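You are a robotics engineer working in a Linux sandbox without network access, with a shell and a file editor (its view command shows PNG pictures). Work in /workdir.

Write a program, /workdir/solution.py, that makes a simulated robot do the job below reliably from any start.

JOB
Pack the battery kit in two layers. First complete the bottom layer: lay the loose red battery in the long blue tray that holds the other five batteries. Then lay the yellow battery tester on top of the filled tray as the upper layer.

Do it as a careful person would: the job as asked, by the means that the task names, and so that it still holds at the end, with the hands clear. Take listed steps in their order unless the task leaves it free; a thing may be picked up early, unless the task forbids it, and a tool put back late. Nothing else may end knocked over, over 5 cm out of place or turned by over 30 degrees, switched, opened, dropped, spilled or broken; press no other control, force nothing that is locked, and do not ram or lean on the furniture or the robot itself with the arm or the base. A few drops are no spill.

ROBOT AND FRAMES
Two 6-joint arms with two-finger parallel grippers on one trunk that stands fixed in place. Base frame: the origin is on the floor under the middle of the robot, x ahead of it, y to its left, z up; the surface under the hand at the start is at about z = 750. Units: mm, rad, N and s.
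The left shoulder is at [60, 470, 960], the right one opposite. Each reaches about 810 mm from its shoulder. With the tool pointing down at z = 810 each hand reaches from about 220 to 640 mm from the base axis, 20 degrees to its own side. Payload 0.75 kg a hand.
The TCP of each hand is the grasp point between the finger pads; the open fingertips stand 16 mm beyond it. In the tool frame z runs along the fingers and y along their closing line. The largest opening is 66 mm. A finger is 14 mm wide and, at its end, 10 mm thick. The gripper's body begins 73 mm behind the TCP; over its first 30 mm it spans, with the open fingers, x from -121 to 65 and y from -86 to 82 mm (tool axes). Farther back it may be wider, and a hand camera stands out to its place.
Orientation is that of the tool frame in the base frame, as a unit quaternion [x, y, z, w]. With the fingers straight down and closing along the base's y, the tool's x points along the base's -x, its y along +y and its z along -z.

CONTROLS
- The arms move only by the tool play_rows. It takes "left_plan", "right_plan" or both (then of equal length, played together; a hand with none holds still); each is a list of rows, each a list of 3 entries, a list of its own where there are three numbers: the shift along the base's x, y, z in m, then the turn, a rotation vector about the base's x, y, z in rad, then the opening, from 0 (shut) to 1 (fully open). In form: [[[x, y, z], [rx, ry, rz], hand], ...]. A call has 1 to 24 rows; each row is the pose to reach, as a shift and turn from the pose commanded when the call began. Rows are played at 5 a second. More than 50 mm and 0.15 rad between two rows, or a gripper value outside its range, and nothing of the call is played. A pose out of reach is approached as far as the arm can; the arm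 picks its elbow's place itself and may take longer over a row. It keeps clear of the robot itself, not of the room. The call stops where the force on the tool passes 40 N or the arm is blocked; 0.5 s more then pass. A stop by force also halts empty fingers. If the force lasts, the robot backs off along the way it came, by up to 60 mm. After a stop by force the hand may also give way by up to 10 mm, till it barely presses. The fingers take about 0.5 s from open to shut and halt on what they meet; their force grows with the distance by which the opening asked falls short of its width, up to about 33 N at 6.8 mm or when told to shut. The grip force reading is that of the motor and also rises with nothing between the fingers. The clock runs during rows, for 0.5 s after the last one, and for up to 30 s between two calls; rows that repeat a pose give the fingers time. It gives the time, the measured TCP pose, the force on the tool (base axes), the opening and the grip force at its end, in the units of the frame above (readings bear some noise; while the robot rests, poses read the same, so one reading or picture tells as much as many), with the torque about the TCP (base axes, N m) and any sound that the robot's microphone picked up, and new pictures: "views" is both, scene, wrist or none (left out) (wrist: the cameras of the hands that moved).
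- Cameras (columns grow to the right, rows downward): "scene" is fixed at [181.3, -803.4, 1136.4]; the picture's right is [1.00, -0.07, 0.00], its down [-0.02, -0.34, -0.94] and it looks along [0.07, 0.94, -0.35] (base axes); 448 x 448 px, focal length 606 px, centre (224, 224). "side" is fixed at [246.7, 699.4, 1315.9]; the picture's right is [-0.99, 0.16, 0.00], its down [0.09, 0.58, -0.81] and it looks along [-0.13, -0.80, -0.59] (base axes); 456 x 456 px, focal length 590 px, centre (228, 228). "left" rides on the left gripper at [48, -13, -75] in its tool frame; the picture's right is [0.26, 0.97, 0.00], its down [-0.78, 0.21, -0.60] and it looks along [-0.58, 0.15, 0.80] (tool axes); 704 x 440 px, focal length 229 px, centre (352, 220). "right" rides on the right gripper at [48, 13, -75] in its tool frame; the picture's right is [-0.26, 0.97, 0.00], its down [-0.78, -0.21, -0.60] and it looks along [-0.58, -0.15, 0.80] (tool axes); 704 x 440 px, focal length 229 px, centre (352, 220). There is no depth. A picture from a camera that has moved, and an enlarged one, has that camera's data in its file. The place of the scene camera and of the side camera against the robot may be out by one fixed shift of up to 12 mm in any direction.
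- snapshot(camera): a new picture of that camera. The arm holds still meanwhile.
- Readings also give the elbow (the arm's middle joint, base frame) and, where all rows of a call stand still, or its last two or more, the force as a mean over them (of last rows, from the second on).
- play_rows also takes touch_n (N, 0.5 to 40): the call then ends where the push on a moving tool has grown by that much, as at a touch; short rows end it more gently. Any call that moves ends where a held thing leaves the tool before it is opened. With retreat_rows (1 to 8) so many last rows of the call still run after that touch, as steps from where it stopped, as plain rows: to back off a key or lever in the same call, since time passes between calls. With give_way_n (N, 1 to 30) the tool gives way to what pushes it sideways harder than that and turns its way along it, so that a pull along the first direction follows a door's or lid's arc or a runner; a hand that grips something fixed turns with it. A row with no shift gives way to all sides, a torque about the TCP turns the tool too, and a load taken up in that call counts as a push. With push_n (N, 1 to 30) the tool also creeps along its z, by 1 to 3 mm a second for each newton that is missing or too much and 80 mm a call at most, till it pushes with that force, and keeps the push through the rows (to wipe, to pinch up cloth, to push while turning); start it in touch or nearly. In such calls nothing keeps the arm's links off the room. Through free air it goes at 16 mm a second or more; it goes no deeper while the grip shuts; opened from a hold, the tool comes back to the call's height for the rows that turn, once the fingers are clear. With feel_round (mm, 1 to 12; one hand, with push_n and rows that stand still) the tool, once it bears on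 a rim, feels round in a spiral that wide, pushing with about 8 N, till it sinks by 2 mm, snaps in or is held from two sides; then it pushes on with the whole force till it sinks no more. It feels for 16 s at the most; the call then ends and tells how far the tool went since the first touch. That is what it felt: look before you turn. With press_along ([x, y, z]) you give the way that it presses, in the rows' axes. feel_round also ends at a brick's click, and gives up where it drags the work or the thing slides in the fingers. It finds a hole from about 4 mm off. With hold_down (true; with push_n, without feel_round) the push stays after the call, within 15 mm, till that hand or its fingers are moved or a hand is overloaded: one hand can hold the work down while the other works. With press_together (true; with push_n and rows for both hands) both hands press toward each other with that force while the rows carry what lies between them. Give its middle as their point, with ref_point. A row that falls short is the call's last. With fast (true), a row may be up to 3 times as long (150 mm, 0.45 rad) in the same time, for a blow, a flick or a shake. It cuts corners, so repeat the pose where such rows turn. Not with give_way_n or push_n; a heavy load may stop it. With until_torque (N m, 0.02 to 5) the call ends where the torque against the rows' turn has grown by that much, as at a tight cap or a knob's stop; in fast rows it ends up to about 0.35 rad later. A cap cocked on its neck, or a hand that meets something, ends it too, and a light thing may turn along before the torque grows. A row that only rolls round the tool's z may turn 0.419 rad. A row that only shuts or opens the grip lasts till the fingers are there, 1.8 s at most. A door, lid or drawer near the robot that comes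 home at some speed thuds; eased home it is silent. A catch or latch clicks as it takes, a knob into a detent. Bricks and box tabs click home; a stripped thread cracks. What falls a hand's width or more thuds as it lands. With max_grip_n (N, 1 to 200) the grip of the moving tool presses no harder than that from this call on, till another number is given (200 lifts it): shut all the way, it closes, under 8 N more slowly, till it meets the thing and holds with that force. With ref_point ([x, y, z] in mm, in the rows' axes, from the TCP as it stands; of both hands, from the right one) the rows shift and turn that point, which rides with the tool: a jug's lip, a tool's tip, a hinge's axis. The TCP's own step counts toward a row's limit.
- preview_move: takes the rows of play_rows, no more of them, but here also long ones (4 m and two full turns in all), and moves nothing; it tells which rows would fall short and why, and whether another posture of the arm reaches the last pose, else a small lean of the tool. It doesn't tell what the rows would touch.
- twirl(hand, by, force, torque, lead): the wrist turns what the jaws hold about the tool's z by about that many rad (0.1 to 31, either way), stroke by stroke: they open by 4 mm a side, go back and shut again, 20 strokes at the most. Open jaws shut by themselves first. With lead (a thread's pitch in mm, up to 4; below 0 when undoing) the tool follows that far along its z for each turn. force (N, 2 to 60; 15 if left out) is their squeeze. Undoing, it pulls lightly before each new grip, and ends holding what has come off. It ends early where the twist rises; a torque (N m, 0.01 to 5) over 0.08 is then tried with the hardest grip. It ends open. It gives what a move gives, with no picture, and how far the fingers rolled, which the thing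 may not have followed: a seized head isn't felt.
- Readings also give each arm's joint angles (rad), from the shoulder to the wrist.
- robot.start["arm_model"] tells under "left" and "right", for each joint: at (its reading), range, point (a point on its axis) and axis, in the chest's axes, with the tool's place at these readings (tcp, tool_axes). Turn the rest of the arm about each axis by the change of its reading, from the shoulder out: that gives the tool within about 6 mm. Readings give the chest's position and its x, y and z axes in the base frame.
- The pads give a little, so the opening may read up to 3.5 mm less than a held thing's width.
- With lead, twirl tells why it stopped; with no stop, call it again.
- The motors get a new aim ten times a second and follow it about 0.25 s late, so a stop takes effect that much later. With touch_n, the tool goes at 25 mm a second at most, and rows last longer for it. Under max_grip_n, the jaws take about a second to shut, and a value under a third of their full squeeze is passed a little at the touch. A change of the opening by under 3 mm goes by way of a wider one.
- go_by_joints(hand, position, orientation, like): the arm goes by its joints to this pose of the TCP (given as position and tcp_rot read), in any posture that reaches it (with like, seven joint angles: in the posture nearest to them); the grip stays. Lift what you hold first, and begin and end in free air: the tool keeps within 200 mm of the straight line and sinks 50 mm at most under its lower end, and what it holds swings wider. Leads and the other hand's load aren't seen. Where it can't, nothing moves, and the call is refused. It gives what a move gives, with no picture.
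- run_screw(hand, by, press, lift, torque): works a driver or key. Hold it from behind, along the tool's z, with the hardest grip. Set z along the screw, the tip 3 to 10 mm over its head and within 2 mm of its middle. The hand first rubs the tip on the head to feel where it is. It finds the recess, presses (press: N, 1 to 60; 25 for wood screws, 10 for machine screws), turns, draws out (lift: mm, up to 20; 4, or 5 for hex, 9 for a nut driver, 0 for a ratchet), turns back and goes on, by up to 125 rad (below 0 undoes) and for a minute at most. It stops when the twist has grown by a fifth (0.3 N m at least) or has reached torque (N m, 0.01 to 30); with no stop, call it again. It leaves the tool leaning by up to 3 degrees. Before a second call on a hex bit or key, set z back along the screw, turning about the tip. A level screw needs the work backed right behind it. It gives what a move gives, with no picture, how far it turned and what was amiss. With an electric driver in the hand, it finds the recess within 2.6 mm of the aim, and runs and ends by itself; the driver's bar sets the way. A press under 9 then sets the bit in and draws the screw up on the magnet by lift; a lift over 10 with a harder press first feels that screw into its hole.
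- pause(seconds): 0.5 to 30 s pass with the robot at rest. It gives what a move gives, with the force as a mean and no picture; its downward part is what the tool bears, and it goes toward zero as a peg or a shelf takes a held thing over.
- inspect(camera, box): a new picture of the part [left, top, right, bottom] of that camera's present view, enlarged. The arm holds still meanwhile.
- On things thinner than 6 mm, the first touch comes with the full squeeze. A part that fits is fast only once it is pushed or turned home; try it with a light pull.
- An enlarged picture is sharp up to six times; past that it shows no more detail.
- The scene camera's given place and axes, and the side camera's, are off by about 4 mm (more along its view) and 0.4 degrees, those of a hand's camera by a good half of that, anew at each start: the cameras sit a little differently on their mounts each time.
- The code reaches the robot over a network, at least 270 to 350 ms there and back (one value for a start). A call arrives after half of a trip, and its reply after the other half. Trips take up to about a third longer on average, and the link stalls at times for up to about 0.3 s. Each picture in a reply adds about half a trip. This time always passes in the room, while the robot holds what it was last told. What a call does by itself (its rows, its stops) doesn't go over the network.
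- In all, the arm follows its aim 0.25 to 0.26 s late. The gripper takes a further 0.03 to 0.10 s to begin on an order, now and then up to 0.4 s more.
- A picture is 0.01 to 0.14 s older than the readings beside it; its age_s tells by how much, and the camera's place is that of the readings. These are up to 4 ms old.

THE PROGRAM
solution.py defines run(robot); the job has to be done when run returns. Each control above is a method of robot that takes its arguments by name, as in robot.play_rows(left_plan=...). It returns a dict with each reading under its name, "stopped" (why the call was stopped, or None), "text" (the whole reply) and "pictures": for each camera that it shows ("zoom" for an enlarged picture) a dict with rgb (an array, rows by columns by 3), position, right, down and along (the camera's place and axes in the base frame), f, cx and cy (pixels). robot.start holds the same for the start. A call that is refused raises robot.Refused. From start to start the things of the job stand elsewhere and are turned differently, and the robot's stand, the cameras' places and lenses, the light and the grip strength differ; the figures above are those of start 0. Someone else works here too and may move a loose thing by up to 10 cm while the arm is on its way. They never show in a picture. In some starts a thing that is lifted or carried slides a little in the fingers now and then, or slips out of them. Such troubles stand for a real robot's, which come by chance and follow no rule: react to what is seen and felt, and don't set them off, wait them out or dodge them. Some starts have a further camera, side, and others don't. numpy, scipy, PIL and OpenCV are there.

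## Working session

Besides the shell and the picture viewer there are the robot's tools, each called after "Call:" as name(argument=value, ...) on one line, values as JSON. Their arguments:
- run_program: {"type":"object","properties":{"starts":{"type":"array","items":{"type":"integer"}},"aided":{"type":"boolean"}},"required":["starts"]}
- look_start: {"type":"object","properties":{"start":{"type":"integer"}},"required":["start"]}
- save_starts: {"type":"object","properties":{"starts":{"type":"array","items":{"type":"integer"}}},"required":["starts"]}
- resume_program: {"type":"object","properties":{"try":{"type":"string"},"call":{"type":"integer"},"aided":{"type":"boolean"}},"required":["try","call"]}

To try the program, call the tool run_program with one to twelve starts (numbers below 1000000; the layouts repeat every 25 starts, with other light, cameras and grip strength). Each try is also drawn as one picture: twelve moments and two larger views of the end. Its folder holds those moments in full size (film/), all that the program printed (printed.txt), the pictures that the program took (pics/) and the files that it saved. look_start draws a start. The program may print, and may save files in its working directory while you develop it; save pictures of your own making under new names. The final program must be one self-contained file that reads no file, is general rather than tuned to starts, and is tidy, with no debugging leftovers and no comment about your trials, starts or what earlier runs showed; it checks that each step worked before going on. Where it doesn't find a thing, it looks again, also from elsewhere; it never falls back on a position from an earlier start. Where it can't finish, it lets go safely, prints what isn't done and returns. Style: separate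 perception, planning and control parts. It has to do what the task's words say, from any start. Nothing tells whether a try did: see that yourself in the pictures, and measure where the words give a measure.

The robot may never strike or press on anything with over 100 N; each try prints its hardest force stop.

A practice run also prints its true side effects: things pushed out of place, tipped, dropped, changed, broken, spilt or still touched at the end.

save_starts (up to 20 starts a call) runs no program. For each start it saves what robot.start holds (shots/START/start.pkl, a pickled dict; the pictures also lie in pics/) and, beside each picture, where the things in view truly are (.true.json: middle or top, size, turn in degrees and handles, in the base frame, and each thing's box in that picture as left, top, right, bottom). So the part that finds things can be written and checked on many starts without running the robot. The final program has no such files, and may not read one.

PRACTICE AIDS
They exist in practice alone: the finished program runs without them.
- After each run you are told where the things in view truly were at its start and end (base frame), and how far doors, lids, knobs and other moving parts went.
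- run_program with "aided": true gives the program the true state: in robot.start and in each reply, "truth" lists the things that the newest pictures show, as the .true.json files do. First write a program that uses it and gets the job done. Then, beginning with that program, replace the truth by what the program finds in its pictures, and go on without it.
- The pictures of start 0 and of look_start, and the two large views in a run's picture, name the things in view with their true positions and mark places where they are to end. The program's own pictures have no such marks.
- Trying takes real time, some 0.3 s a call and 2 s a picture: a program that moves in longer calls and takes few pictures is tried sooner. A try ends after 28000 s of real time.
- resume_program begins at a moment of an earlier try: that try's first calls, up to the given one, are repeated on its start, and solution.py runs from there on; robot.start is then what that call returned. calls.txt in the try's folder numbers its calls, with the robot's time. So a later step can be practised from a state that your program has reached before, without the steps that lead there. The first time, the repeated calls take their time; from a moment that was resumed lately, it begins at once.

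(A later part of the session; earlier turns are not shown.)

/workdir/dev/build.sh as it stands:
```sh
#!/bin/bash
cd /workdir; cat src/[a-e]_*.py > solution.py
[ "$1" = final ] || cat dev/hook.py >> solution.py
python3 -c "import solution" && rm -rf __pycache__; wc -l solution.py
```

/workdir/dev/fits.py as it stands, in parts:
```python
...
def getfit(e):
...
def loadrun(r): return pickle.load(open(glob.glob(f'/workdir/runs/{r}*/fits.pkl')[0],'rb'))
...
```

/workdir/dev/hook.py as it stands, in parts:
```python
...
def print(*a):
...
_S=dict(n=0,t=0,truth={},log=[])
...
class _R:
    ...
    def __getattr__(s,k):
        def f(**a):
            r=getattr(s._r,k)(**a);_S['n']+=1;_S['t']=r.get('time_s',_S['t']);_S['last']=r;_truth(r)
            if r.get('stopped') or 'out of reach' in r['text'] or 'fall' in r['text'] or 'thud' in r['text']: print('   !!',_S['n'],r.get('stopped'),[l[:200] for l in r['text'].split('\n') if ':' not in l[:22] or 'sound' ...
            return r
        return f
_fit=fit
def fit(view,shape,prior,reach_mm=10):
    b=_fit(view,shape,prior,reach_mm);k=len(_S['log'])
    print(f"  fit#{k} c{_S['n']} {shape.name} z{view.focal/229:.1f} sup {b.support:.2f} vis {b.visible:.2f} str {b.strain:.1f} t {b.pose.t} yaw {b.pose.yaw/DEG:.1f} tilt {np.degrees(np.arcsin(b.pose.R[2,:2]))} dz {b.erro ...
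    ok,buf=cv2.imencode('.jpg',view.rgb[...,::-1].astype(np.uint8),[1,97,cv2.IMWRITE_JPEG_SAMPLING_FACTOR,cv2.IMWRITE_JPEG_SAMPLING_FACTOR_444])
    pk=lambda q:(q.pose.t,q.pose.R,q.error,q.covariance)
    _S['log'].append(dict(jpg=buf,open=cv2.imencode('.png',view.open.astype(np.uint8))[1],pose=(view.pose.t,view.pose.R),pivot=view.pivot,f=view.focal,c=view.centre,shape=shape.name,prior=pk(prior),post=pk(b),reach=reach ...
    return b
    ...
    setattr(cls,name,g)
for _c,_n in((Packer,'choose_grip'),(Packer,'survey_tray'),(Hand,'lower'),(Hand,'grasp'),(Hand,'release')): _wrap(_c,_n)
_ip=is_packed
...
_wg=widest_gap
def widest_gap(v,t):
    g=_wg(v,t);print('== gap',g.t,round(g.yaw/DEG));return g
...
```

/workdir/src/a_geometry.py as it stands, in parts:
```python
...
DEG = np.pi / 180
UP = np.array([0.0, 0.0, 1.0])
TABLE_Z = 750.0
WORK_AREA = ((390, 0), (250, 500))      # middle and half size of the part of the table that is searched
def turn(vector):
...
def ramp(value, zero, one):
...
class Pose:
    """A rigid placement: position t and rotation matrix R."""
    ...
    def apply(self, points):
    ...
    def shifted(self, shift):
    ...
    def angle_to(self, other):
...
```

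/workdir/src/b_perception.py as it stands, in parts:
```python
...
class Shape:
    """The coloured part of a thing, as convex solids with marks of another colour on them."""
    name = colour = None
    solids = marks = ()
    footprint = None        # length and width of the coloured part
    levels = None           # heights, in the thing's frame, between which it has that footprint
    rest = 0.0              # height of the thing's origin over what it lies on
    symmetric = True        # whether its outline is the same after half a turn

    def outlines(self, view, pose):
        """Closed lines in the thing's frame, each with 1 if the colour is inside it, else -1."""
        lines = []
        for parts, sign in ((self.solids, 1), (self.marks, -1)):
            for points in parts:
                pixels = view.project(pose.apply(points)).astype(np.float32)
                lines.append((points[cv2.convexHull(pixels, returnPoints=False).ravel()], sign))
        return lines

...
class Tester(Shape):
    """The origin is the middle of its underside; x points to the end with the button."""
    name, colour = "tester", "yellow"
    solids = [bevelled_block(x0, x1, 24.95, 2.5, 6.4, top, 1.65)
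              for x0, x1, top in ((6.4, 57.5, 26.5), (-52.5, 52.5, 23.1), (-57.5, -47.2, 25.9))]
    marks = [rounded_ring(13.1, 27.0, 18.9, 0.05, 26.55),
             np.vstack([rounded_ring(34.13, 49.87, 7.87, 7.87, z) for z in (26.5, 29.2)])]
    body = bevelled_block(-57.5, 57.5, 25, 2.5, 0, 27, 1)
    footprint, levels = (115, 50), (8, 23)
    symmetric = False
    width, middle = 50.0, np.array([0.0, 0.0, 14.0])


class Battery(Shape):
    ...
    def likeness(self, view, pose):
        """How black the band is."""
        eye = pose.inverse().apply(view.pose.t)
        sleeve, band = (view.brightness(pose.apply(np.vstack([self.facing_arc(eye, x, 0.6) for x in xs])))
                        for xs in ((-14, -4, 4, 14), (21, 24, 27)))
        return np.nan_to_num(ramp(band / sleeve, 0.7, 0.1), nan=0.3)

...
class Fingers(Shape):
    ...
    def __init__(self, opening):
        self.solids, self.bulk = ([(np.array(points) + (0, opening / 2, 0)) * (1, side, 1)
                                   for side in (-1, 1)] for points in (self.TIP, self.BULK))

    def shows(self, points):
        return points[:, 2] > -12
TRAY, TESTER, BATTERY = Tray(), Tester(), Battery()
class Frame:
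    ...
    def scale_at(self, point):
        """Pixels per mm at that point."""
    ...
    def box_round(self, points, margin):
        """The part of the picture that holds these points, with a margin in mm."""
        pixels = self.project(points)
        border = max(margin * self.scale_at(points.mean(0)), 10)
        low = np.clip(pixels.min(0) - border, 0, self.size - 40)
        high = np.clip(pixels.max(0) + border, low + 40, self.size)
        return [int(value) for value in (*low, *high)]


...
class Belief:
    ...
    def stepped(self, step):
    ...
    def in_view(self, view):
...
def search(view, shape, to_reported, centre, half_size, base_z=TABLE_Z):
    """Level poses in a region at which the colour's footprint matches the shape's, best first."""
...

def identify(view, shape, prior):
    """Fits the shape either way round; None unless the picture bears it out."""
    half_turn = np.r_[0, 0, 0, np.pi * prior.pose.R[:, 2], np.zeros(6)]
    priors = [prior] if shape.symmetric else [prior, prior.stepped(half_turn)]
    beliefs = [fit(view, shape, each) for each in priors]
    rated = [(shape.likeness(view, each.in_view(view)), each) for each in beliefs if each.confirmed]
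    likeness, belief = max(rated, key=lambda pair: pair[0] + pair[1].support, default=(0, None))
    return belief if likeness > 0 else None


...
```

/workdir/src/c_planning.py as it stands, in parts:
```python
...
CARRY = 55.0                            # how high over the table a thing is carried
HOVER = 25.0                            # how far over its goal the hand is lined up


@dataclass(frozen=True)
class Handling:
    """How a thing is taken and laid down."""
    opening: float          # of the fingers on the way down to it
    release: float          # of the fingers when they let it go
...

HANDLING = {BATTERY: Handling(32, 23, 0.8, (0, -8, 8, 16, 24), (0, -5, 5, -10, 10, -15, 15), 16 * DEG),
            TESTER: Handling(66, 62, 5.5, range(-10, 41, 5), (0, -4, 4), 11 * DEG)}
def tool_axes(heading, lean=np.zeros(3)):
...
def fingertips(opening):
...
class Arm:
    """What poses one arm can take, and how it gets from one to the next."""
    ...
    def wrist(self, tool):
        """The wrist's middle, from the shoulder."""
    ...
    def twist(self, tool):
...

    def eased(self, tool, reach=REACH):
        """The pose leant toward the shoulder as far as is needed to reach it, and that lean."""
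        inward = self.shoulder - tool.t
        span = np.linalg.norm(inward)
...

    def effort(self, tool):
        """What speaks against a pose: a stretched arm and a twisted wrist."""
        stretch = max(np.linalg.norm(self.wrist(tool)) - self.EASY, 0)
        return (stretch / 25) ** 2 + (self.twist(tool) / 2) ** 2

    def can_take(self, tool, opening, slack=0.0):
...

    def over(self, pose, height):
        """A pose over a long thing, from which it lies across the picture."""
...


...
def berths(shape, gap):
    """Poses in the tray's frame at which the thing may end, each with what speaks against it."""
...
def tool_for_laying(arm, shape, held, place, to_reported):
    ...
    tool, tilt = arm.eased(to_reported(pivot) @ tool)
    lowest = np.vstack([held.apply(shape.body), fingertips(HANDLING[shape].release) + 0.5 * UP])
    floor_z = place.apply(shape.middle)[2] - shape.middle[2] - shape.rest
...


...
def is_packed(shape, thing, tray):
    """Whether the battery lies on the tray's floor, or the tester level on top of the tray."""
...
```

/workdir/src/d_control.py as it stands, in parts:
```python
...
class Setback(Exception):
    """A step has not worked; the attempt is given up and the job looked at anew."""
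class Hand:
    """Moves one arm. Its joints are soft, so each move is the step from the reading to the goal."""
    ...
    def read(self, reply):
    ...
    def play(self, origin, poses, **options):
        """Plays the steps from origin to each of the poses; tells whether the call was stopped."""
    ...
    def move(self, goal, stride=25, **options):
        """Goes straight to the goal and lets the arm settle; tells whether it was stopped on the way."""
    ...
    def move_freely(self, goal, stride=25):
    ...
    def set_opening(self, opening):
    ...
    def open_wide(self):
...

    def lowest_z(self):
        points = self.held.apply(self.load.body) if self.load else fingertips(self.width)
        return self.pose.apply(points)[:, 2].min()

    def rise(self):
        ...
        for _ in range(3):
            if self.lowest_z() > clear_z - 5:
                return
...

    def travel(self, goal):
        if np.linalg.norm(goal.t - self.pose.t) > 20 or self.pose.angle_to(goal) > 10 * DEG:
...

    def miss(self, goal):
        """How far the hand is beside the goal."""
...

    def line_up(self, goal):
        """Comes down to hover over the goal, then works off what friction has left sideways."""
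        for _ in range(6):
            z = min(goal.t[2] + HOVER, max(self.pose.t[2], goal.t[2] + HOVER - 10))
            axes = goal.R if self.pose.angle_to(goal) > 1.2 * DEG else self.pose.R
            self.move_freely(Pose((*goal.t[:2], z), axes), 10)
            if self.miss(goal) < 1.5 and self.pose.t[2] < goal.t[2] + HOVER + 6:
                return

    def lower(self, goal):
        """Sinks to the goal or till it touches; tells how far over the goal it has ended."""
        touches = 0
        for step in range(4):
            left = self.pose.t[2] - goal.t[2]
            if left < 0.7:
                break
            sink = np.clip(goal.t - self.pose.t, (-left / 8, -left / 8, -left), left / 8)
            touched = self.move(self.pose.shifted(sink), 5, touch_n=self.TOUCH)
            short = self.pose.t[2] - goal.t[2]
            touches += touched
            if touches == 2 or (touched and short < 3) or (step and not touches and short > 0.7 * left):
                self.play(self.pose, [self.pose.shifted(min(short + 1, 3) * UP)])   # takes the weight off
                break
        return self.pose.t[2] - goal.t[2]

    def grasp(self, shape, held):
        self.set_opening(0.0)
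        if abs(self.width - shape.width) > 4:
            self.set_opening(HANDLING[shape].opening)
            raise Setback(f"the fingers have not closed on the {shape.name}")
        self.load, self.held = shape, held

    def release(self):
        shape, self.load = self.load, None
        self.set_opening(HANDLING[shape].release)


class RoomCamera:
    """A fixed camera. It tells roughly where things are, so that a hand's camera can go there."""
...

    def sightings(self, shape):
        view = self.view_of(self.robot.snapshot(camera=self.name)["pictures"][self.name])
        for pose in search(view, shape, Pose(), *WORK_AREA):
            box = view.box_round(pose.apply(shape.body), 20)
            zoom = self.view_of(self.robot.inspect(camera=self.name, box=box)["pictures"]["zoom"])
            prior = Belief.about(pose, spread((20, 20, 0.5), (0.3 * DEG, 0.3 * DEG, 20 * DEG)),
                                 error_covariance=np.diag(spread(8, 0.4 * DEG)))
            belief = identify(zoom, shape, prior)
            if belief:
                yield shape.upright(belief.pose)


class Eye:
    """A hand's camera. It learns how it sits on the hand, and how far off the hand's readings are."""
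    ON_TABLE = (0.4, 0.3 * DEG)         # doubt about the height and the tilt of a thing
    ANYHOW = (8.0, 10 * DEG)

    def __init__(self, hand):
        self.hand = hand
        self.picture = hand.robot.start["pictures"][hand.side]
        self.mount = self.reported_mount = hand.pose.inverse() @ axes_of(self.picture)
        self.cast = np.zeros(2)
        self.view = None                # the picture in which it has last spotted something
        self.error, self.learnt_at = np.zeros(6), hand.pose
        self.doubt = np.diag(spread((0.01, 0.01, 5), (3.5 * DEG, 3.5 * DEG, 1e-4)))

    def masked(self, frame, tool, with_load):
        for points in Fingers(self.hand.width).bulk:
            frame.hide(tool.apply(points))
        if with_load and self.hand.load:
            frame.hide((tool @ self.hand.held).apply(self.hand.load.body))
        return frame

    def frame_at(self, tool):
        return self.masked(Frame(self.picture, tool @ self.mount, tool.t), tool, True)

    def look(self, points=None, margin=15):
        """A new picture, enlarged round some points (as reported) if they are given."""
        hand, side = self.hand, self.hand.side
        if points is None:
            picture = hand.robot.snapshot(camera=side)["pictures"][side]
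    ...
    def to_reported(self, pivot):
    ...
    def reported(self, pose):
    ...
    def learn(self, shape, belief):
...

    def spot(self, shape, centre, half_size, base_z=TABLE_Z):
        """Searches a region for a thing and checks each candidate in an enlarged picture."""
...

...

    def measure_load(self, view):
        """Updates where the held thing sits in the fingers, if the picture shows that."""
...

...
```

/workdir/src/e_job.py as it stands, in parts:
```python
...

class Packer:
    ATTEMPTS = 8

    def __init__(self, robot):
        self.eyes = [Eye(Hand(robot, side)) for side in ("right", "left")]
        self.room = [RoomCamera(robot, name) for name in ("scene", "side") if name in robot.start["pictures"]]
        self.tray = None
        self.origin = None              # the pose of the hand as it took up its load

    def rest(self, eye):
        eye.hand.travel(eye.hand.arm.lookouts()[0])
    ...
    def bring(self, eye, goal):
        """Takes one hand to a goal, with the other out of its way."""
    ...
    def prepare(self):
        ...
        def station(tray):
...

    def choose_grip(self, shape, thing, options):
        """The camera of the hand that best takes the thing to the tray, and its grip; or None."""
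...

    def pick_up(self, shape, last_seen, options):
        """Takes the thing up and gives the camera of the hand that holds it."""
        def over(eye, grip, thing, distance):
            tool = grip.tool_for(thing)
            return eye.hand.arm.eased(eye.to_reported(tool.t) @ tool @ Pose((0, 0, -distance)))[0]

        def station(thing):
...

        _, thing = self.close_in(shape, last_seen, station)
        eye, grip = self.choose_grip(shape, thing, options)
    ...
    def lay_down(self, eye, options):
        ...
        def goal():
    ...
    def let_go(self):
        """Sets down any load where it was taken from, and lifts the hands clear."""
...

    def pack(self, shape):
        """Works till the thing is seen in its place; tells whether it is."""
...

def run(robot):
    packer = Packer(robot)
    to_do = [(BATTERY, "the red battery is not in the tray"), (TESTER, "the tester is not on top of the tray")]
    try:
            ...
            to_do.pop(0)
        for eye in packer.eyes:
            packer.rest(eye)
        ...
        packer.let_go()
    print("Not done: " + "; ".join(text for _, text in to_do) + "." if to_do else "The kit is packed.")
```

```bash
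cd /workdir; python3 - <<'E'
def sub(f,a,b):
    s=open(f).read();assert s.count(a)==1,(f,a,s.count(a));open(f,'w').write(s.replace(a,b))
def between(f,a,b,new):
    s=open(f).read();i=s.index(a);j=s.index(b,i);open(f,'w').write(s[:i]+new+s[j:])
P,C,D,J='src/b_perception.py','src/c_planning.py','src/d_control.py','src/e_job.py'
# perception
sub(P,"""    symmetric = True        # whether its outline is the same after half a turn
""","""    symmetric = True        # whether its outline is the same after half a turn
    leans = ()              # turns about its x and y, in degrees, at which it may be propped up
""")
sub(P,"""    symmetric = False
    width, middle = 50.0""","""    symmetric, leans = False, ((0, 0), (-20, 0), (20, 0), (0, -12), (0, 12))
    width, middle = 50.0""")
sub(P,"""    symmetric = False
    width, middle = 14.0""","""    symmetric, leans = False, ((0, -15), (0, 15))
    width, middle = 14.0""")
sub(P,"""                                   for side in (-1, 1)] for points in (self.TIP, self.BULK))
""","""                                   for side in (-1, 1)] for points in (self.TIP, self.BULK))
        self.bulk.append(np.array(list(itertools.product((-121, -20), (-90, 90), (-55, -73)))))
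""")
between(P,"        border = max(margin * self.scale_at","        return [int(value)","""        border = margin * self.scale_at(points.mean(0))
        low, high = np.clip([pixels.min(0) - border, pixels.max(0) + border], 0, self.size)
        size = np.maximum(high - low, self.size / 7)
        low = np.clip((low + high - size) / 2, 0, self.size - size)
        high = low + size
""")
between(P,"def identify(","def widest_gap",'''def identify(view, shape, priors):
    """Fits the shape either way round from each prior; gives the best that the picture bears out, or None.

    The first priors are the likeliest, so a later one has to fit clearly better."""
    best, best_score = None, 0.0
    for rank, prior in enumerate(priors):
        half_turn = np.r_[0, 0, 0, np.pi * prior.pose.R[:, 2], np.zeros(6)]
        for start in [prior] if shape.symmetric else [prior, prior.stepped(half_turn)]:
            belief = fit(view, shape, start)
            likeness = shape.likeness(view, belief.in_view(view)) if belief.confirmed else 0
            score = likeness + belief.support - 0.06 * min(rank, 2)
            if likeness > 0.4 and score > best_score:
                best, best_score = belief, score
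        if best and best.support > 0.88:
            break
    return best


''')
sub(P,"nan=0.3)","nan=0.0)")
# planning
sub(C,"""    def effort(self, tool):
        \"\"\"What speaks against a pose: a stretched arm and a twisted wrist.\"\"\"
        stretch = max(np.linalg.norm(self.wrist(tool)) - self.EASY, 0)
        return (stretch / 25) ** 2 + (self.twist(tool) / 2) ** 2
""","""    def span(self, tool):
        return np.linalg.norm(self.wrist(tool))

    def effort(self, tool):
        \"\"\"What speaks against a pose: a stretched arm and a twisted wrist.\"\"\"
        return (max(self.span(tool) - self.EASY, 0) / 25) ** 2 + (self.twist(tool) / 2) ** 2
""")
between(C,"    def eased(self","    def span(",'''    def eased(self, tool, reach=REACH, back=0.0):
        """The pose leant toward the shoulder as far as is needed to reach it, and that lean.

        With back, it is then drawn back by so much along the fingers."""
        inward, length = self.shoulder - tool.t, self.HAND + back
        distance = np.linalg.norm(inward)
        allowed = np.arccos(np.clip((distance ** 2 + length ** 2 - reach ** 2) / (2 * distance * length), -1, 1))
        lean = max(np.arccos(np.clip(-tool.R[:, 2] @ inward / distance, -1, 1)) - allowed, 0)
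        axis = np.cross(inward, tool.R[:, 2])
        return Pose(tool.t, turn(lean * axis / np.linalg.norm(axis)) @ tool.R) @ Pose((0, 0, -back)), lean

''')
between(C,"    def over(self, pose","\n\n@dataclass(frozen=True)\nclass Grip",'''    def over(self, pose, distance):
        """A pose that points at a long thing from a distance, so that it lies across the picture."""
        tools = [Pose(pose.t, tool_axes(pose.yaw + side * np.pi / 2)) for side in (-1, 1)]
        return self.eased(min(tools, key=self.effort), self.EASY, distance)[0]
''')
sub(C,"""HOVER = 25.0                            # how far over its goal the hand is lined up
""","""HOVER = 31.0                            # how high over the table the fingers or the load are lined up
""")
sub(C,"fingertips(HANDLING[shape].release) + 0.5 * UP","fingertips(HANDLING[shape].release) + 1.8 * UP")
sub(C,"Handling(32, 23, 0.8,","Handling(32, 22, 1.3,")
# control
sub(D,"""    def lowest_z(self):
        points = self.held.apply(self.load.body) if self.load else fingertips(self.width)
        return self.pose.apply(points)[:, 2].min()
""","""    def lowest_z(self, tool):
        points = self.held.apply(self.load.body) if self.load else fingertips(self.width)
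        return tool.apply(points)[:, 2].min()
""")
between(D,"            if self.lowest_z() > clear_z - 5:","    def travel(","""            lack = clear_z - self.lowest_z(self.pose)
            if lack < 5:
                return
            self.move_freely(self.pose.shifted((lack + self.PLAY) * UP), 15)

""")
between(D,"    def line_up(","    def release(",'''    def line_up(self, goal):
        """Comes down to hover over the goal, then works off what friction has left sideways."""
        hover_z = goal.t[2] + max(TABLE_Z + HOVER - self.lowest_z(goal), 14 if self.load else 25)
        for _ in range(8):
            axes = goal.R if self.pose.angle_to(goal) > 1.2 * DEG else self.pose.R
            self.move_freely(Pose((*goal.t[:2], np.clip(self.pose.t[2], hover_z - 6, hover_z)), axes), 10)
            if self.miss(goal) < 1.5 and self.pose.t[2] < hover_z + 4:
                return

    def lower(self, goal):
        """Sinks to the goal or till it touches; tells how far over the goal it has ended."""
        touch, touches = self.TOUCH + 24 * ramp(self.arm.span(goal), 500, Arm.REACH), 0
        for step in range(5):
            left = self.pose.t[2] - goal.t[2]
            if left < 0.7:
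                break
            sink = np.clip(goal.t - self.pose.t, (-left / 8, -left / 8, -left), left / 8)
            touched = self.move(self.pose.shifted(sink), 5, touch_n=float(touch))
            short = self.pose.t[2] - goal.t[2]
            touches += touched
            stalled = step and not touches and 0.6 * left < short < 6
            if stalled or touches == 2 or (touched and short < 3):
                self.play(self.pose, [self.pose.shifted(np.clip(short + 1, 1, 3) * UP)])    # takes the weight off
                break
        return self.pose.t[2] - goal.t[2]

    def grasp(self, shape, held):
        self.set_opening(0.0)
        if not -4 < self.width - shape.width < 2:
            self.set_opening(HANDLING[shape].opening)
            raise Setback(f"the fingers have not closed on the {shape.name}")
        self.load, self.held = shape, held

''')
sub(D,"belief = identify(zoom, shape, prior)","belief = identify(zoom, shape, [prior])")
sub(D,"""    ANYHOW = (8.0, 10 * DEG)
""","""    LEVEL = (8.0, 0.7 * DEG)
    PROPPED = (8.0, 7 * DEG)
""")
between(D,"    def spot(self","    def measure_load(",'''    def priors(self, shape, pose):
        """The ways in which a thing may lie at about a level pose, the likeliest first."""
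        if shape is TRAY or pose.t[2] < TABLE_Z + shape.rest + 3:
            yield self.prior(shape, pose, self.ON_TABLE, 20)
        if shape is not TRAY:
            yield self.prior(shape, pose, self.LEVEL, 20)
        for x, y in shape.leans:
            yield self.prior(shape, pose @ Pose((0, 0, 5), turn((x * DEG, y * DEG, 0))), self.PROPPED, 20)

    def spot(self, shape, centre, half_size, base_z=TABLE_Z):
        """Searches a region for a thing and checks each candidate in an enlarged picture."""
        view = self.look()
        for pose in search(view, shape, self.to_reported(view.pivot), centre, half_size, base_z):
            self.view = self.look(self.reported(pose).apply(shape.body))
            belief = identify(self.view, shape, self.priors(shape, pose))
            if belief:
                return self.learn(shape, belief)
        return None

    def follow(self, shape, pose):
        """Measures a thing again that should still be at a pose."""
        lie = self.ON_TABLE if abs(pose.t[2] - TABLE_Z - shape.rest) < 2 else self.LEVEL
        lie = (3.0, 2 * DEG) if pose.R[2, 2] < np.cos(2 * DEG) else lie
        view = self.look(self.reported(pose).apply(shape.body))
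        belief = fit(view, shape, self.prior(shape, pose, lie, 5))
        if not belief.confirmed:
            raise Setback(f"the {shape.name} is no longer seen where it was")
        return self.learn(shape, belief)

''')
# job
between(J,"class Packer:","    def rest(",'''class Packer:
    ATTEMPTS = 15

    def __init__(self, robot):
        self.eyes = [Eye(Hand(robot, side)) for side in ("right", "left")]
        self.room = [RoomCamera(robot, name) for name in ("scene", "side") if name in robot.start["pictures"]]
        self.seen = {}                  # the pose at which each thing was last measured
        self.origin = None              # the pose of the hand as it took up its load

''')
between(J,"    def sightings(","    def choose_grip(",'''    def sightings(self, shape):
        """Poses at which a thing was last seen, and at which one camera after another sees it."""
        yield self.seen.get(shape)
        for count, lookouts in enumerate(zip(*(eye.hand.arm.lookouts() for eye in self.eyes))):
            for eye, lookout in zip(self.eyes, lookouts):
                self.bring(eye, lookout)
                yield eye.spot(shape, *WORK_AREA)
            if count == 0:
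                for camera in self.room:
                    yield from camera.sightings(shape)

    def close_in(self, shape, station):
        """Follows a thing till it is measured from its station.

        station(pose) tells which hand's camera is to look at it from where, or None if none can."""
        for pose in self.sightings(shape):
            looked = None
            for _ in range(5):
                plan = pose and station(pose)
                if not plan:
                    break
                eye, tool = plan
                if eye is looked and eye.hand.miss(tool) < 30 and eye.hand.pose.angle_to(tool) < 20 * DEG:
                    self.seen[shape] = pose
                    return pose
                self.bring(eye, tool)
                eye.hand.open_wide()
                looked, pose = eye, eye.spot(shape, pose.t[:2], (200, 200), pose.t[2] - shape.rest)
        raise Setback(f"the {shape.name} is not seen anywhere within reach")

    def survey(self, eye, shape):
        """Looks into the tray; tells whether the thing is in its place, and the berths there are for it."""
        tray = self.close_in(TRAY, lambda pose: (eye, eye.hand.arm.over(pose, 135)))
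        options = berths(shape, widest_gap(eye.view, eye.reported(tray)))
        layer = TRAY.floor + (0 if shape is BATTERY else BATTERY.width)
        thing = eye.spot(shape, tray.t[:2], (130, 130), TABLE_Z + layer)
        if thing:
            self.seen[shape] = thing
        return bool(thing) and is_packed(shape, thing, tray), options

''')
s=open(J).read()
s=s.replace("def pick_up(self, shape, last_seen, options):\n        \"\"\"Takes the thing up and gives the camera of the hand that holds it.\"\"\"","def pick_up(self, shape, options):\n        \"\"\"Takes the thing up and gives the camera of the hand that holds it.\"\"\"")
s=s.replace("_, thing = self.close_in(shape, last_seen, station)","thing = self.close_in(shape, station)")
s=s.replace("return eye.hand.arm.eased(eye.to_reported(tool.t) @ tool @ Pose((0, 0, -distance)))[0]","return eye.hand.arm.eased(eye.to_reported(tool.t) @ tool, back=distance)[0]")
s=s.replace("self.tray","self.seen[TRAY]")
open(J,'w').write(s)
between(J,"    def pack(self","def run(",'''    def pack(self, shape, eye):
        """Works till the thing is seen in its place, and tells whether it is.

        The hands' readings are off in different ways, so the one that carries also surveys the tray."""
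        for attempts_left in range(self.ATTEMPTS, -1, -1):
            try:
                packed, options = self.survey(eye, shape)
                if packed:
                    return True
                if attempts_left:
                    eye = self.pick_up(shape, options)
                    self.lay_down(eye, options)
            except Setback as setback:
                print(f"Starting over: {setback}.")
                self.let_go()
        return False


''')
between(J,"    to_do = [","        for eye in packer.eyes:",'''    right, left = packer.eyes
    to_do = [(BATTERY, right, "the red battery is not in the tray"),
             (TESTER, left, "the tester is not on top of the tray")]
    try:
        packer.prepare()
        while to_do and packer.pack(*to_do[0][:2]):
            to_do.pop(0)
''')
sub(J,"for _, text in to_do","for _, _, text in to_do")
H='dev/hook.py'
sub(H,"(Packer,'survey_tray')","(Packer,'survey')")
sub(H,"print('   !!',_S['n'],r.get('stopped'),[l[:200] for l in r['text'].split('\\n') if ':' not in l[:22] or 'sound' in l or 'thud' in l or 'reach' in l])","print('   !!',_S['n'],(r.get('stopped') or '')[:75],[l[:200] for l in r['text'].split('\\n') if 'sound' in l or 'thud' in l or 'reach' in l] or '')")
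sub(H,"def fit(view,shape,prior,reach_mm=10):\n    b=_fit(view,shape,prior,reach_mm);k=len(_S['log'])","def fit(view,shape,prior,reach_mm=10):\n    b=_fit(view,shape,prior,reach_mm);k=len(_S['log']);lk=shape.likeness(view,b.in_view(view))")
sub(H,"sup {b.support:.2f} vis","sup {b.support:.2f} lk {lk:.1f} vis")
sub(H,"    ok,buf=cv2.imencode(","    if _S.get('rgb') is not view.rgb: _S['rgb']=view.rgb;ok,_S['buf']=cv2.imencode(")
sub(H,"jpg=buf","jpg=_S['buf']")
E
dev/build.sh; cd dev; python3 - <<'E'
from fits import *
import time
for r,ks in(('007_start6',(95,114)),('007_start2',(59,))):
    L=loadrun(r)
    for k in ks:
        v,sh,p,b=getfit(L[k]);p.covariance[3,3]=p.covariance[4,4]=(.7*DEG)**2;t=time.time();f=fit(v,sh,p);print(r,k,f.support,f.strain,f.pose.t,np.degrees(f.pose.R[2,:2]),time.time()-t)
# likeness of battery fits
for r in('006','007_start1','007_start2','007_start6'):
    L=loadrun(r);o=[]
    for k,e in enumerate(L):
        if e['shape']=='battery' and e['support']>.6:
            v,sh,p,b=getfit(e);o.append(f"{k}:{e['support']:.2f}/{sh.likeness(v,b.in_view(v)):.2f}")
    print(r,*o)
E
```

```text
1241 solution.py
007_start6 95 0.8771551724137931 0.2471726078753437 [386.12 -49.19 766.84] [0.1  0.01] 0.2897024154663086
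007_start6 114 0.8989247311827957 0.37758481339864114 [390.72 -52.4  766.94] [ 0.13 -0.17] 0.2830500602722168
007_start2 59 0.9630434782608696 0.6950524353191097 [331.36  52.14 768.17] [-0.13  0.37] 0.2613391876220703
006 16:0.94/0.00 17:0.73/0.64 18:0.95/0.00 19:0.77/0.66 20:0.97/0.66 21:0.73/0.57 22:0.67/0.61 23:0.66/0.48 24:0.77/0.00 26:0.69/0.00 27:0.72/0.00 29:0.80/0.00 32:0.92/0.26 33:0.93/0.64
007_start1 9:0.81/0.53 11:0.95/0.62 12:0.96/0.00 13:0.96/0.63 14:0.94/0.45 15:0.81/0.20 16:0.91/0.12 18:0.91/0.26 20:0.83/0.12 23:0.94/0.60 24:0.96/0.50
007_start2 7:0.65/0.37 9:0.63/0.00 10:0.61/0.00 19:0.95/0.57 20:0.68/0.00 21:1.00/0.60 22:1.00/0.00 23:0.96/0.60 24:0.95/0.60 25:0.85/0.00 26:0.84/0.00 28:0.92/0.00 30:0.84/0.00 33:0.95/0.13 34:0.94/0.56
007_start6 6:0.67/0.00 7:0.71/0.00 14:0.69/0.00 20:0.86/0.00 21:0.85/0.44 22:0.93/0.00 23:0.84/0.60 24:0.87/0.62 25:0.85/0.71 26:0.86/0.62 27:0.65/0.28 28:0.75/0.26 29:0.88/0.51 31:0.88/0.52 33:0.91/0.50 36:0.93/0.57 37:0.93/0.63
```

```bash
cd /workdir; sed -i 's/if likeness > 0.4 and/if likeness > 0.2 and/' src/b_perception.py; dev/build.sh
```

```text
1241 solution.py
```

Call:
run_program(starts=[3,7,8,18])

```text
start 3: the program ran to its end; ended at 647 s after 309 calls; force stops 0; side effects: none; picture: runs/008_start3/film.png
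truly, at the start (base frame, mm): rechargeable battery middle [222.0, -169.0, 757.0], turned -179.0 degrees; battery tray top [340.0, -103.0, 753.0], turned -104.0 degrees; battery tester middle [253.0, 118.0, 763.0], turned -117.0 degrees; battery tray middle [340.0, -103.0, 760.0], turned -104.0 degrees; red game controller right stick middle [521.0, -281.0, 801.0], turned to 0.0 degrees (shut -22.0, open 22.0); red game controller direction pad middle [519.0, -229.0, 794.0], slid to -0.0 (shut 0.0, open 2.0); red game controller home button middle [530.0, -255.0, 791.0], slid to -0.0 (shut 0.0, open 2.0); red game controller button 3 middle [530.0, -307.0, 791.0], slid to -0.0 (shut 0.0, open 2.0); red game controller middle [507.0, -255.0, 771.0], turned -90.0 degrees; red game controller button 4 middle [541.0, -296.0, 789.0], slid to -0.0 (shut 0.0, open 2.0); rechargeable battery middle [321.0, -174.0, 761.0], turned -80.0 degrees; red game controller button 2 middle [541.0, -318.0, 789.0], slid to -0.0 (shut 0.0, open 2.0); red game controller left stick middle [543.0, -203.0, 796.0], turned to 0.0 degrees (shut -22.0, open 22.0); usb stick middle [448.0, 180.0, 754.0], turned -74.0 degrees; red game controller button 1 middle [551.0, -307.0, 787.0], slid to -0.0 (shut 0.0, open 2.0); solid state drive middle [500.0, 35.0, 753.0], turned -104.0 degrees
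truly, at the end (base frame, mm): rechargeable battery middle [343.0, -129.0, 761.0], turned 79.0 degrees; battery tray top [354.0, -85.0, 753.0], turned -105.0 degrees; battery tester middle [356.0, -84.0, 781.0], turned 165.0 degrees; battery tray middle [354.0, -85.0, 760.0], turned -105.0 degrees; sponge middle [468.0, -425.0, 766.0]; red game controller right stick middle [521.0, -281.0, 801.0], turned to 0.0 degrees (shut -22.0, open 22.0); rechargeable battery middle [331.0, -162.0, 761.0], turned -91.0 degrees; red game controller direction pad middle [519.0, -229.0, 794.0], slid to -0.0 (shut 0.0, open 2.0); usb stick middle [448.0, 180.0, 754.0], turned -74.0 degrees; red game controller middle [507.0, -255.0, 771.0], turned -90.0 degrees; mug middle [510.0, -555.0, 797.0], turned -150.0 degrees; print button middle [582.0, -446.0, 803.0], slid to -0.0 (shut 0.0, open 2.0); red game controller left stick middle [543.0, -203.0, 796.0], turned to 0.0 degrees (shut -22.0, open 22.0); rechargeable battery middle [344.0, -95.0, 761.0], turned -99.0 degrees; battery charger middle [540.0, 180.0, 763.0], turned -96.0 degrees; battery tester button middle [367.0, -43.0, 795.0], slid to -0.0 (shut 0.0, open 2.0)
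truly, parts that move: red game controller right stick turns from -22 (shut) to 22 (open) degrees: 0 at the start, 0 to 0 on the way, 0 at the end; red game controller direction pad slides from 0 (shut) to 2 (open) mm: -0 at the start, -0 to -0 on the way, -0 at the end; red game controller home button slides from 0 (shut) to 2 (open) mm: -0 at the start, -0 to -0 on the way, -0 at the end; red game controller button 3 slides from 0 (shut) to 2 (open) mm: -0 at the start, -0 to -0 on the way, -0 at the end; red game controller button 4 slides from 0 (shut) to 2 (open) mm: -0 at the start, -0 to -0 on the way, -0 at the end; red game controller button 2 slides from 0 (shut) to 2 (open) mm: -0 at the start, -0 to -0 on the way, -0 at the end; red game controller left stick turns from -22 (shut) to 22 (open) degrees: 0 at the start, 0 to 0 on the way, 0 at the end; red game controller button 1 slides from 0 (shut) to 2 (open) mm: -0 at the start, -0 to -0 on the way, -0 at the end
== packed battery False [-94.3  99.8   3.8] -166 [-0.5 -0. ]
   !! 26 stopped in row 12 (right hand): the force on the tool changed by as much as 
== packed battery True [-45.1  -2.1  11.1] 94 [ 0.6 -0. ]
Starting over: the tester is no longer seen where it was.
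   !! 98 stopped in row 11 (left hand): the held thing left the tool; the commanded  
Starting over: the tester has slipped out of the fingers.
   !! 117 stopped in row 12 (left hand): the held thing left the tool; the commanded  
Starting over: the tester has slipped out of the fingers.
   !! 138 stopped in row 11 (right hand): the held thing left the tool; the commanded 
Starting over: the tester has slipped out of the fingers.
   !! 170 stopped in row 10 (right hand): the held thing left the tool; the commanded 
Starting over: the tester has slipped out of the fingers.
   !! 189 stopped in row 9 (right hand): the force on the tool changed by as much as  
   !! 190 stopped in row 7 (right hand): the force on the tool changed by as much as  
Starting over: the fingers did not get round the tester.
== packed tester False [37.7 78.5  1.8] 1 [-0.1  0.3]
   !! 207 stopped in row 9 (right hand): the force on the tool changed by as much as  
   !! 209 stopped in row 7 (right hand): the force on the tool changed by as much as  
Starting over: the fingers did not get round the tester.
== packed tester False [31.1 81.7  1.2] 1 [-0.  -0.1]
   !! 225 stopped in row 10 (right hand): the force on the tool changed by as much as 
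   !! 226 stopped in row 7 (right hand): the force on the tool changed by as much as  
Starting over: the fingers did not get round the tester.
   !! 242 stopped in row 9 (right hand): the force on the tool changed by as much as  
   !! 244 stopped in row 6 (right hand): the force on the tool changed by as much as  
Starting over: the fingers did not get round the tester.
   !! 264 stopped in row 8 (right hand): the force on the tool changed by as much as  
   !! 265 stopped in row 6 (right hand): the force on the tool changed by as much as  
Starting over: the fingers did not get round the tester.
== packed tester True [ 0.8 -1.3 18.3] 0 [-0.1 -0.1]
The kit is packed.

start 7: the program ran to its end; ended at 175 s after 90 calls; force stops 0; side effects: none; picture: runs/008_start7/film.png
truly, at the start (base frame, mm): rechargeable battery middle [333.0, -267.0, 757.0], turned -150.0 degrees; battery tray top [430.0, -96.0, 753.0], turned 83.0 degrees; battery tester middle [381.0, 204.0, 763.0], turned -54.0 degrees; battery tray middle [430.0, -96.0, 760.0], turned 83.0 degrees; battery tester button middle [347.0, 179.0, 778.0], slid to -0.0 (shut 0.0, open 2.0); rechargeable battery middle [414.0, -174.0, 761.0], turned 85.0 degrees; rechargeable battery middle [426.0, -157.0, 761.0], turned 87.0 degrees; rechargeable battery middle [441.0, -24.0, 761.0], turned 107.0 degrees; rechargeable battery middle [424.0, -122.0, 761.0], turned 66.0 degrees; red game controller right stick middle [571.0, -181.0, 801.0], turned to 0.0 degrees (shut -22.0, open 22.0); sponge middle [518.0, -325.0, 766.0]; red game controller button 3 middle [580.0, -207.0, 791.0], slid to -0.0 (shut 0.0, open 2.0); red game controller button 2 middle [591.0, -218.0, 789.0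], slid to -0.0 (shut 0.0, open 2.0); red game controller button 4 middle [591.0, -196.0, 789.0], slid to -0.0 (shut 0.0, open 2.0); rechargeable battery middle [438.0, -85.0, 761.0], turned 89.0 degrees; red game controller direction pad middle [569.0, -129.0, 794.0], slid to -0.0 (shut 0.0, open 2.0)
truly, at the end (base frame, mm): rechargeable battery middle [433.0, -58.0, 761.0], turned 93.0 degrees; battery tray top [430.0, -96.0, 753.0], turned 83.0 degrees; battery tester middle [430.0, -89.0, 780.0], turned 173.0 degrees; battery tray middle [430.0, -96.0, 760.0], turned 83.0 degrees; sponge middle [518.0, -325.0, 766.0]; rechargeable battery middle [414.0, -174.0, 761.0], turned 85.0 degrees; usb stick middle [498.0, 280.0, 754.0], turned -74.0 degrees; rechargeable battery middle [426.0, -157.0, 761.0], turned 87.0 degrees; mug middle [560.0, -455.0, 797.0], turned -150.0 degrees; lid middle [620.0, -555.0, 960.0], turned -90.0 degrees; rechargeable battery middle [424.0, -122.0, 761.0], turned 66.0 degrees; print button middle [632.0, -346.0, 803.0], slid to -0.0 (shut 0.0, open 2.0); red game controller right stick middle [571.0, -181.0, 801.0], turned to 0.0 degrees (shut -22.0, open 22.0); red game controller button 3 middle [580.0, -207.0, 791.0], slid to -0.0 (shut 0.0, open 2.0); battery charger middle [590.0, 280.0, 763.0], turned -96.0 degrees; red game controller button 2 middle [591.0, -218.0, 789.0], slid to -0.0 (shut 0.0, open 2.0)
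truly, parts that move: battery tester button slides from 0 (shut) to 2 (open) mm: -0 at the start, -0 to -0 on the way, -0 at the end; red game controller right stick turns from -22 (shut) to 22 (open) degrees: 0 at the start, 0 to 0 on the way, 0 at the end; red game controller button 3 slides from 0 (shut) to 2 (open) mm: -0 at the start, -0 to -0 on the way, -0 at the end; red game controller button 2 slides from 0 (shut) to 2 (open) mm: -0 at the start, -0 to -0 on the way, -0 at the end; red game controller button 4 slides from 0 (shut) to 2 (open) mm: -0 at the start, -0 to -0 on the way, -0 at the end; red game controller direction pad slides from 0 (shut) to 2 (open) mm: -0 at the start, -0 to -0 on the way, -0 at the end; red game controller button 1 slides from 0 (shut) to 2 (open) mm: -0 at the start, -0 to -0 on the way, -0 at the end; print button slides from 0 (shut) to 2 (open) mm: -0 at the start, -0 to -0 on the way, -0 at the end
== packed battery True [38.1  0.  10.7] 100 [ 0.7 -0.1]
== packed tester True [ 6.8  1.1 17.9] -1 [-0.2 -0.3]
The kit is packed.

start 8: the program ran to its end; ended at 178 s after 93 calls; force stops 0; side effects: none; picture: runs/008_start8/film.png
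truly, at the start (base frame, mm): rechargeable battery middle [347.0, -309.0, 757.0], turned 164.0 degrees; battery tray top [428.0, -123.0, 753.0], turned -88.0 degrees; battery tester middle [348.0, 166.0, 763.0], turned -46.0 degrees; battery tray middle [428.0, -123.0, 760.0], turned -88.0 degrees; battery tester button middle [318.0, 137.0, 778.0], slid to -0.0 (shut 0.0, open 2.0); rechargeable battery middle [431.0, -44.0, 761.0], turned -86.0 degrees; rechargeable battery middle [422.0, -62.0, 761.0], turned -84.0 degrees; rechargeable battery middle [430.0, -96.0, 761.0], turned -105.0 degrees; rechargeable battery middle [422.0, -135.0, 761.0], turned -82.0 degrees; sponge middle [568.0, -375.0, 766.0]; marker pen middle [575.0, -40.0, 759.0], turned -102.0 degrees; solid state drive middle [600.0, 85.0, 753.0], turned -104.0 degrees; red game controller right stick middle [621.0, -231.0, 801.0], turned to 0.0 degrees (shut -22.0, open 22.0); rechargeable battery middle [429.0, -196.0, 761.0], turned -64.0 degrees; mug middle [610.0, -505.0, 797.0], turned -150.0 degrees; usb stick middle [548.0, 230.0, 754.0], turned -74.0 degrees
truly, at the end (base frame, mm): rechargeable battery middle [428.0, -165.0, 761.0], turned 98.0 degrees; battery tray top [428.0, -123.0, 753.0], turned -88.0 degrees; battery tester middle [429.0, -120.0, 781.0], turned 3.0 degrees; battery tray middle [428.0, -123.0, 760.0], turned -88.0 degrees; rechargeable battery middle [428.0, -203.0, 761.0], turned -73.0 degrees; battery tester button middle [431.0, -162.0, 796.0], slid to -0.0 (shut 0.0, open 2.0); sponge middle [568.0, -375.0, 766.0]; rechargeable battery middle [422.0, -135.0, 761.0], turned -82.0 degrees; usb stick middle [548.0, 230.0, 754.0], turned -74.0 degrees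; rechargeable battery middle [430.0, -96.0, 761.0], turned -105.0 degrees; mug middle [610.0, -505.0, 797.0], turned -150.0 degrees; red game controller right stick middle [621.0, -231.0, 801.0], turned to 0.0 degrees (shut -22.0, open 22.0); rechargeable battery middle [422.0, -62.0, 761.0], turned -84.0 degrees; rechargeable battery middle [431.0, -44.0, 761.0], turned -86.0 degrees; red game controller middle [607.0, -205.0, 771.0], turned -90.0 degrees; red game controller direction pad middle [619.0, -179.0, 794.0], slid to -0.0 (shut 0.0, open 2.0)
truly, parts that move: battery tester button slides from 0 (shut) to 2 (open) mm: -0 at the start, -0 to -0 on the way, -0 at the end; red game controller right stick turns from -22 (shut) to 22 (open) degrees: 0 at the start, 0 to 0 on the way, 0 at the end; print button slides from 0 (shut) to 2 (open) mm: -0 at the start, -0 to -0 on the way, -0 at the end; red game controller direction pad slides from 0 (shut) to 2 (open) mm: -0 at the start, -0 to -0 on the way, -0 at the end; red game controller right shoulder button slides from 0 (shut) to 2 (open) mm: -0 at the start, -0 to -0 on the way, -0 at the end; label printer lid turns from 0 (shut) to 105 (open) degrees: -0 at the start, -0 to -0 on the way, -0 at the end; red game controller left stick turns from -22 (shut) to 22 (open) degrees: 0 at the start, 0 to 0 on the way, 0 at the end; clone button slides from 0 (shut) to 2 (open) mm: -0 at the start, -0 to -0 on the way, -0 at the end
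== packed battery True [-42.4  -0.3  11.1] 95 [ 0.5 -0.1]
== packed tester True [ 2.7 -1.  17.7] -179 [ 0.2 -0. ]
The kit is packed.

start 18: the program ran to its end; ended at 226 s after 127 calls; force stops 0; side effects: none; picture: runs/008_start18/film.png
truly, at the start (base frame, mm): rechargeable battery middle [225.0, -198.0, 757.0], turned -146.0 degrees; battery tray top [305.0, -92.0, 753.0], turned -166.0 degrees; battery tester middle [309.0, 266.0, 763.0], turned 123.0 degrees; battery tray middle [305.0, -92.0, 760.0], turned -166.0 degrees; rechargeable battery middle [383.0, -79.0, 761.0], turned -164.0 degrees; rechargeable battery middle [332.0, -89.0, 761.0], turned 177.0 degrees; red game controller direction pad middle [519.0, -179.0, 794.0], slid to -0.0 (shut 0.0, open 2.0); rechargeable battery middle [363.0, -74.0, 761.0], turned -162.0 degrees; red game controller right stick middle [521.0, -231.0, 801.0], turned to 0.0 degrees (shut -22.0, open 22.0); rechargeable battery middle [292.0, -88.0, 761.0], turned -160.0 degrees; red game controller home button middle [530.0, -205.0, 791.0], slid to -0.0 (shut 0.0, open 2.0); red game controller left stick middle [543.0, -153.0, 796.0], turned to 0.0 degrees (shut -22.0, open 22.0); red game controller middle [507.0, -205.0, 771.0], turned -90.0 degrees; red game controller button 3 middle [530.0, -257.0, 791.0], slid to -0.0 (shut 0.0, open 2.0); clone button middle [560.0, -100.0, 811.0], slid to -0.0 (shut 0.0, open 2.0); red game controller button 4 middle [541.0, -246.0, 789.0], slid to -0.0 (shut 0.0, open 2.0)
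truly, at the end (base frame, mm): rechargeable battery middle [261.0, -105.0, 761.0], turned -161.0 degrees; battery tray top [304.0, -95.0, 753.0], turned -166.0 degrees; battery tester middle [304.0, -92.0, 781.0], turned 102.0 degrees; battery tray middle [304.0, -95.0, 760.0], turned -166.0 degrees; sponge middle [468.0, -375.0, 766.0]; mug middle [510.0, -505.0, 797.0], turned -150.0 degrees; usb stick middle [448.0, 230.0, 754.0], turned -74.0 degrees; print button middle [582.0, -396.0, 803.0], slid to -0.0 (shut 0.0, open 2.0); rechargeable battery middle [231.0, -113.0, 761.0], turned -144.0 degrees; battery tester button middle [346.0, -83.0, 795.0], slid to -0.0 (shut 0.0, open 2.0); red game controller middle [507.0, -205.0, 771.0], turned -90.0 degrees; lid middle [570.0, -605.0, 960.0], turned -90.0 degrees; red game controller direction pad middle [519.0, -179.0, 794.0], slid to -0.0 (shut 0.0, open 2.0); rechargeable battery middle [296.0, -90.0, 761.0], turned -161.0 degrees; rechargeable battery middle [330.0, -92.0, 761.0], turned 177.0 degrees; battery charger middle [540.0, 230.0, 763.0], turned -96.0 degrees
truly, parts that move: red game controller direction pad slides from 0 (shut) to 2 (open) mm: -0 at the start, -0 to -0 on the way, -0 at the end; red game controller right stick turns from -22 (shut) to 22 (open) degrees: 0 at the start, 0 to 0 on the way, 0 at the end; red game controller home button slides from 0 (shut) to 2 (open) mm: -0 at the start, -0 to -0 on the way, -0 at the end; red game controller left stick turns from -22 (shut) to 22 (open) degrees: 0 at the start, 0 to 0 on the way, 0 at the end; red game controller button 3 slides from 0 (shut) to 2 (open) mm: -0 at the start, -0 to -0 on the way, -0 at the end; clone button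 slides from 0 (shut) to 2 (open) mm: -0 at the start, -0 to -0 on the way, -0 at the end; red game controller button 4 slides from 0 (shut) to 2 (open) mm: -0 at the start, -0 to -0 on the way, -0 at the end; battery tester button slides from 0 (shut) to 2 (open) mm: -0 at the start, -0 to -0 on the way, -0 at the end
Starting over: the battery is no longer seen where it was.
Starting over: the battery is no longer seen where it was.
== packed battery True [-44.4   1.7   9.8] -86 [-0.3  0. ]
== packed tester True [ 0.9  4.8 17.9] -2 [-0.3 -1.3]
The kit is packed.
```

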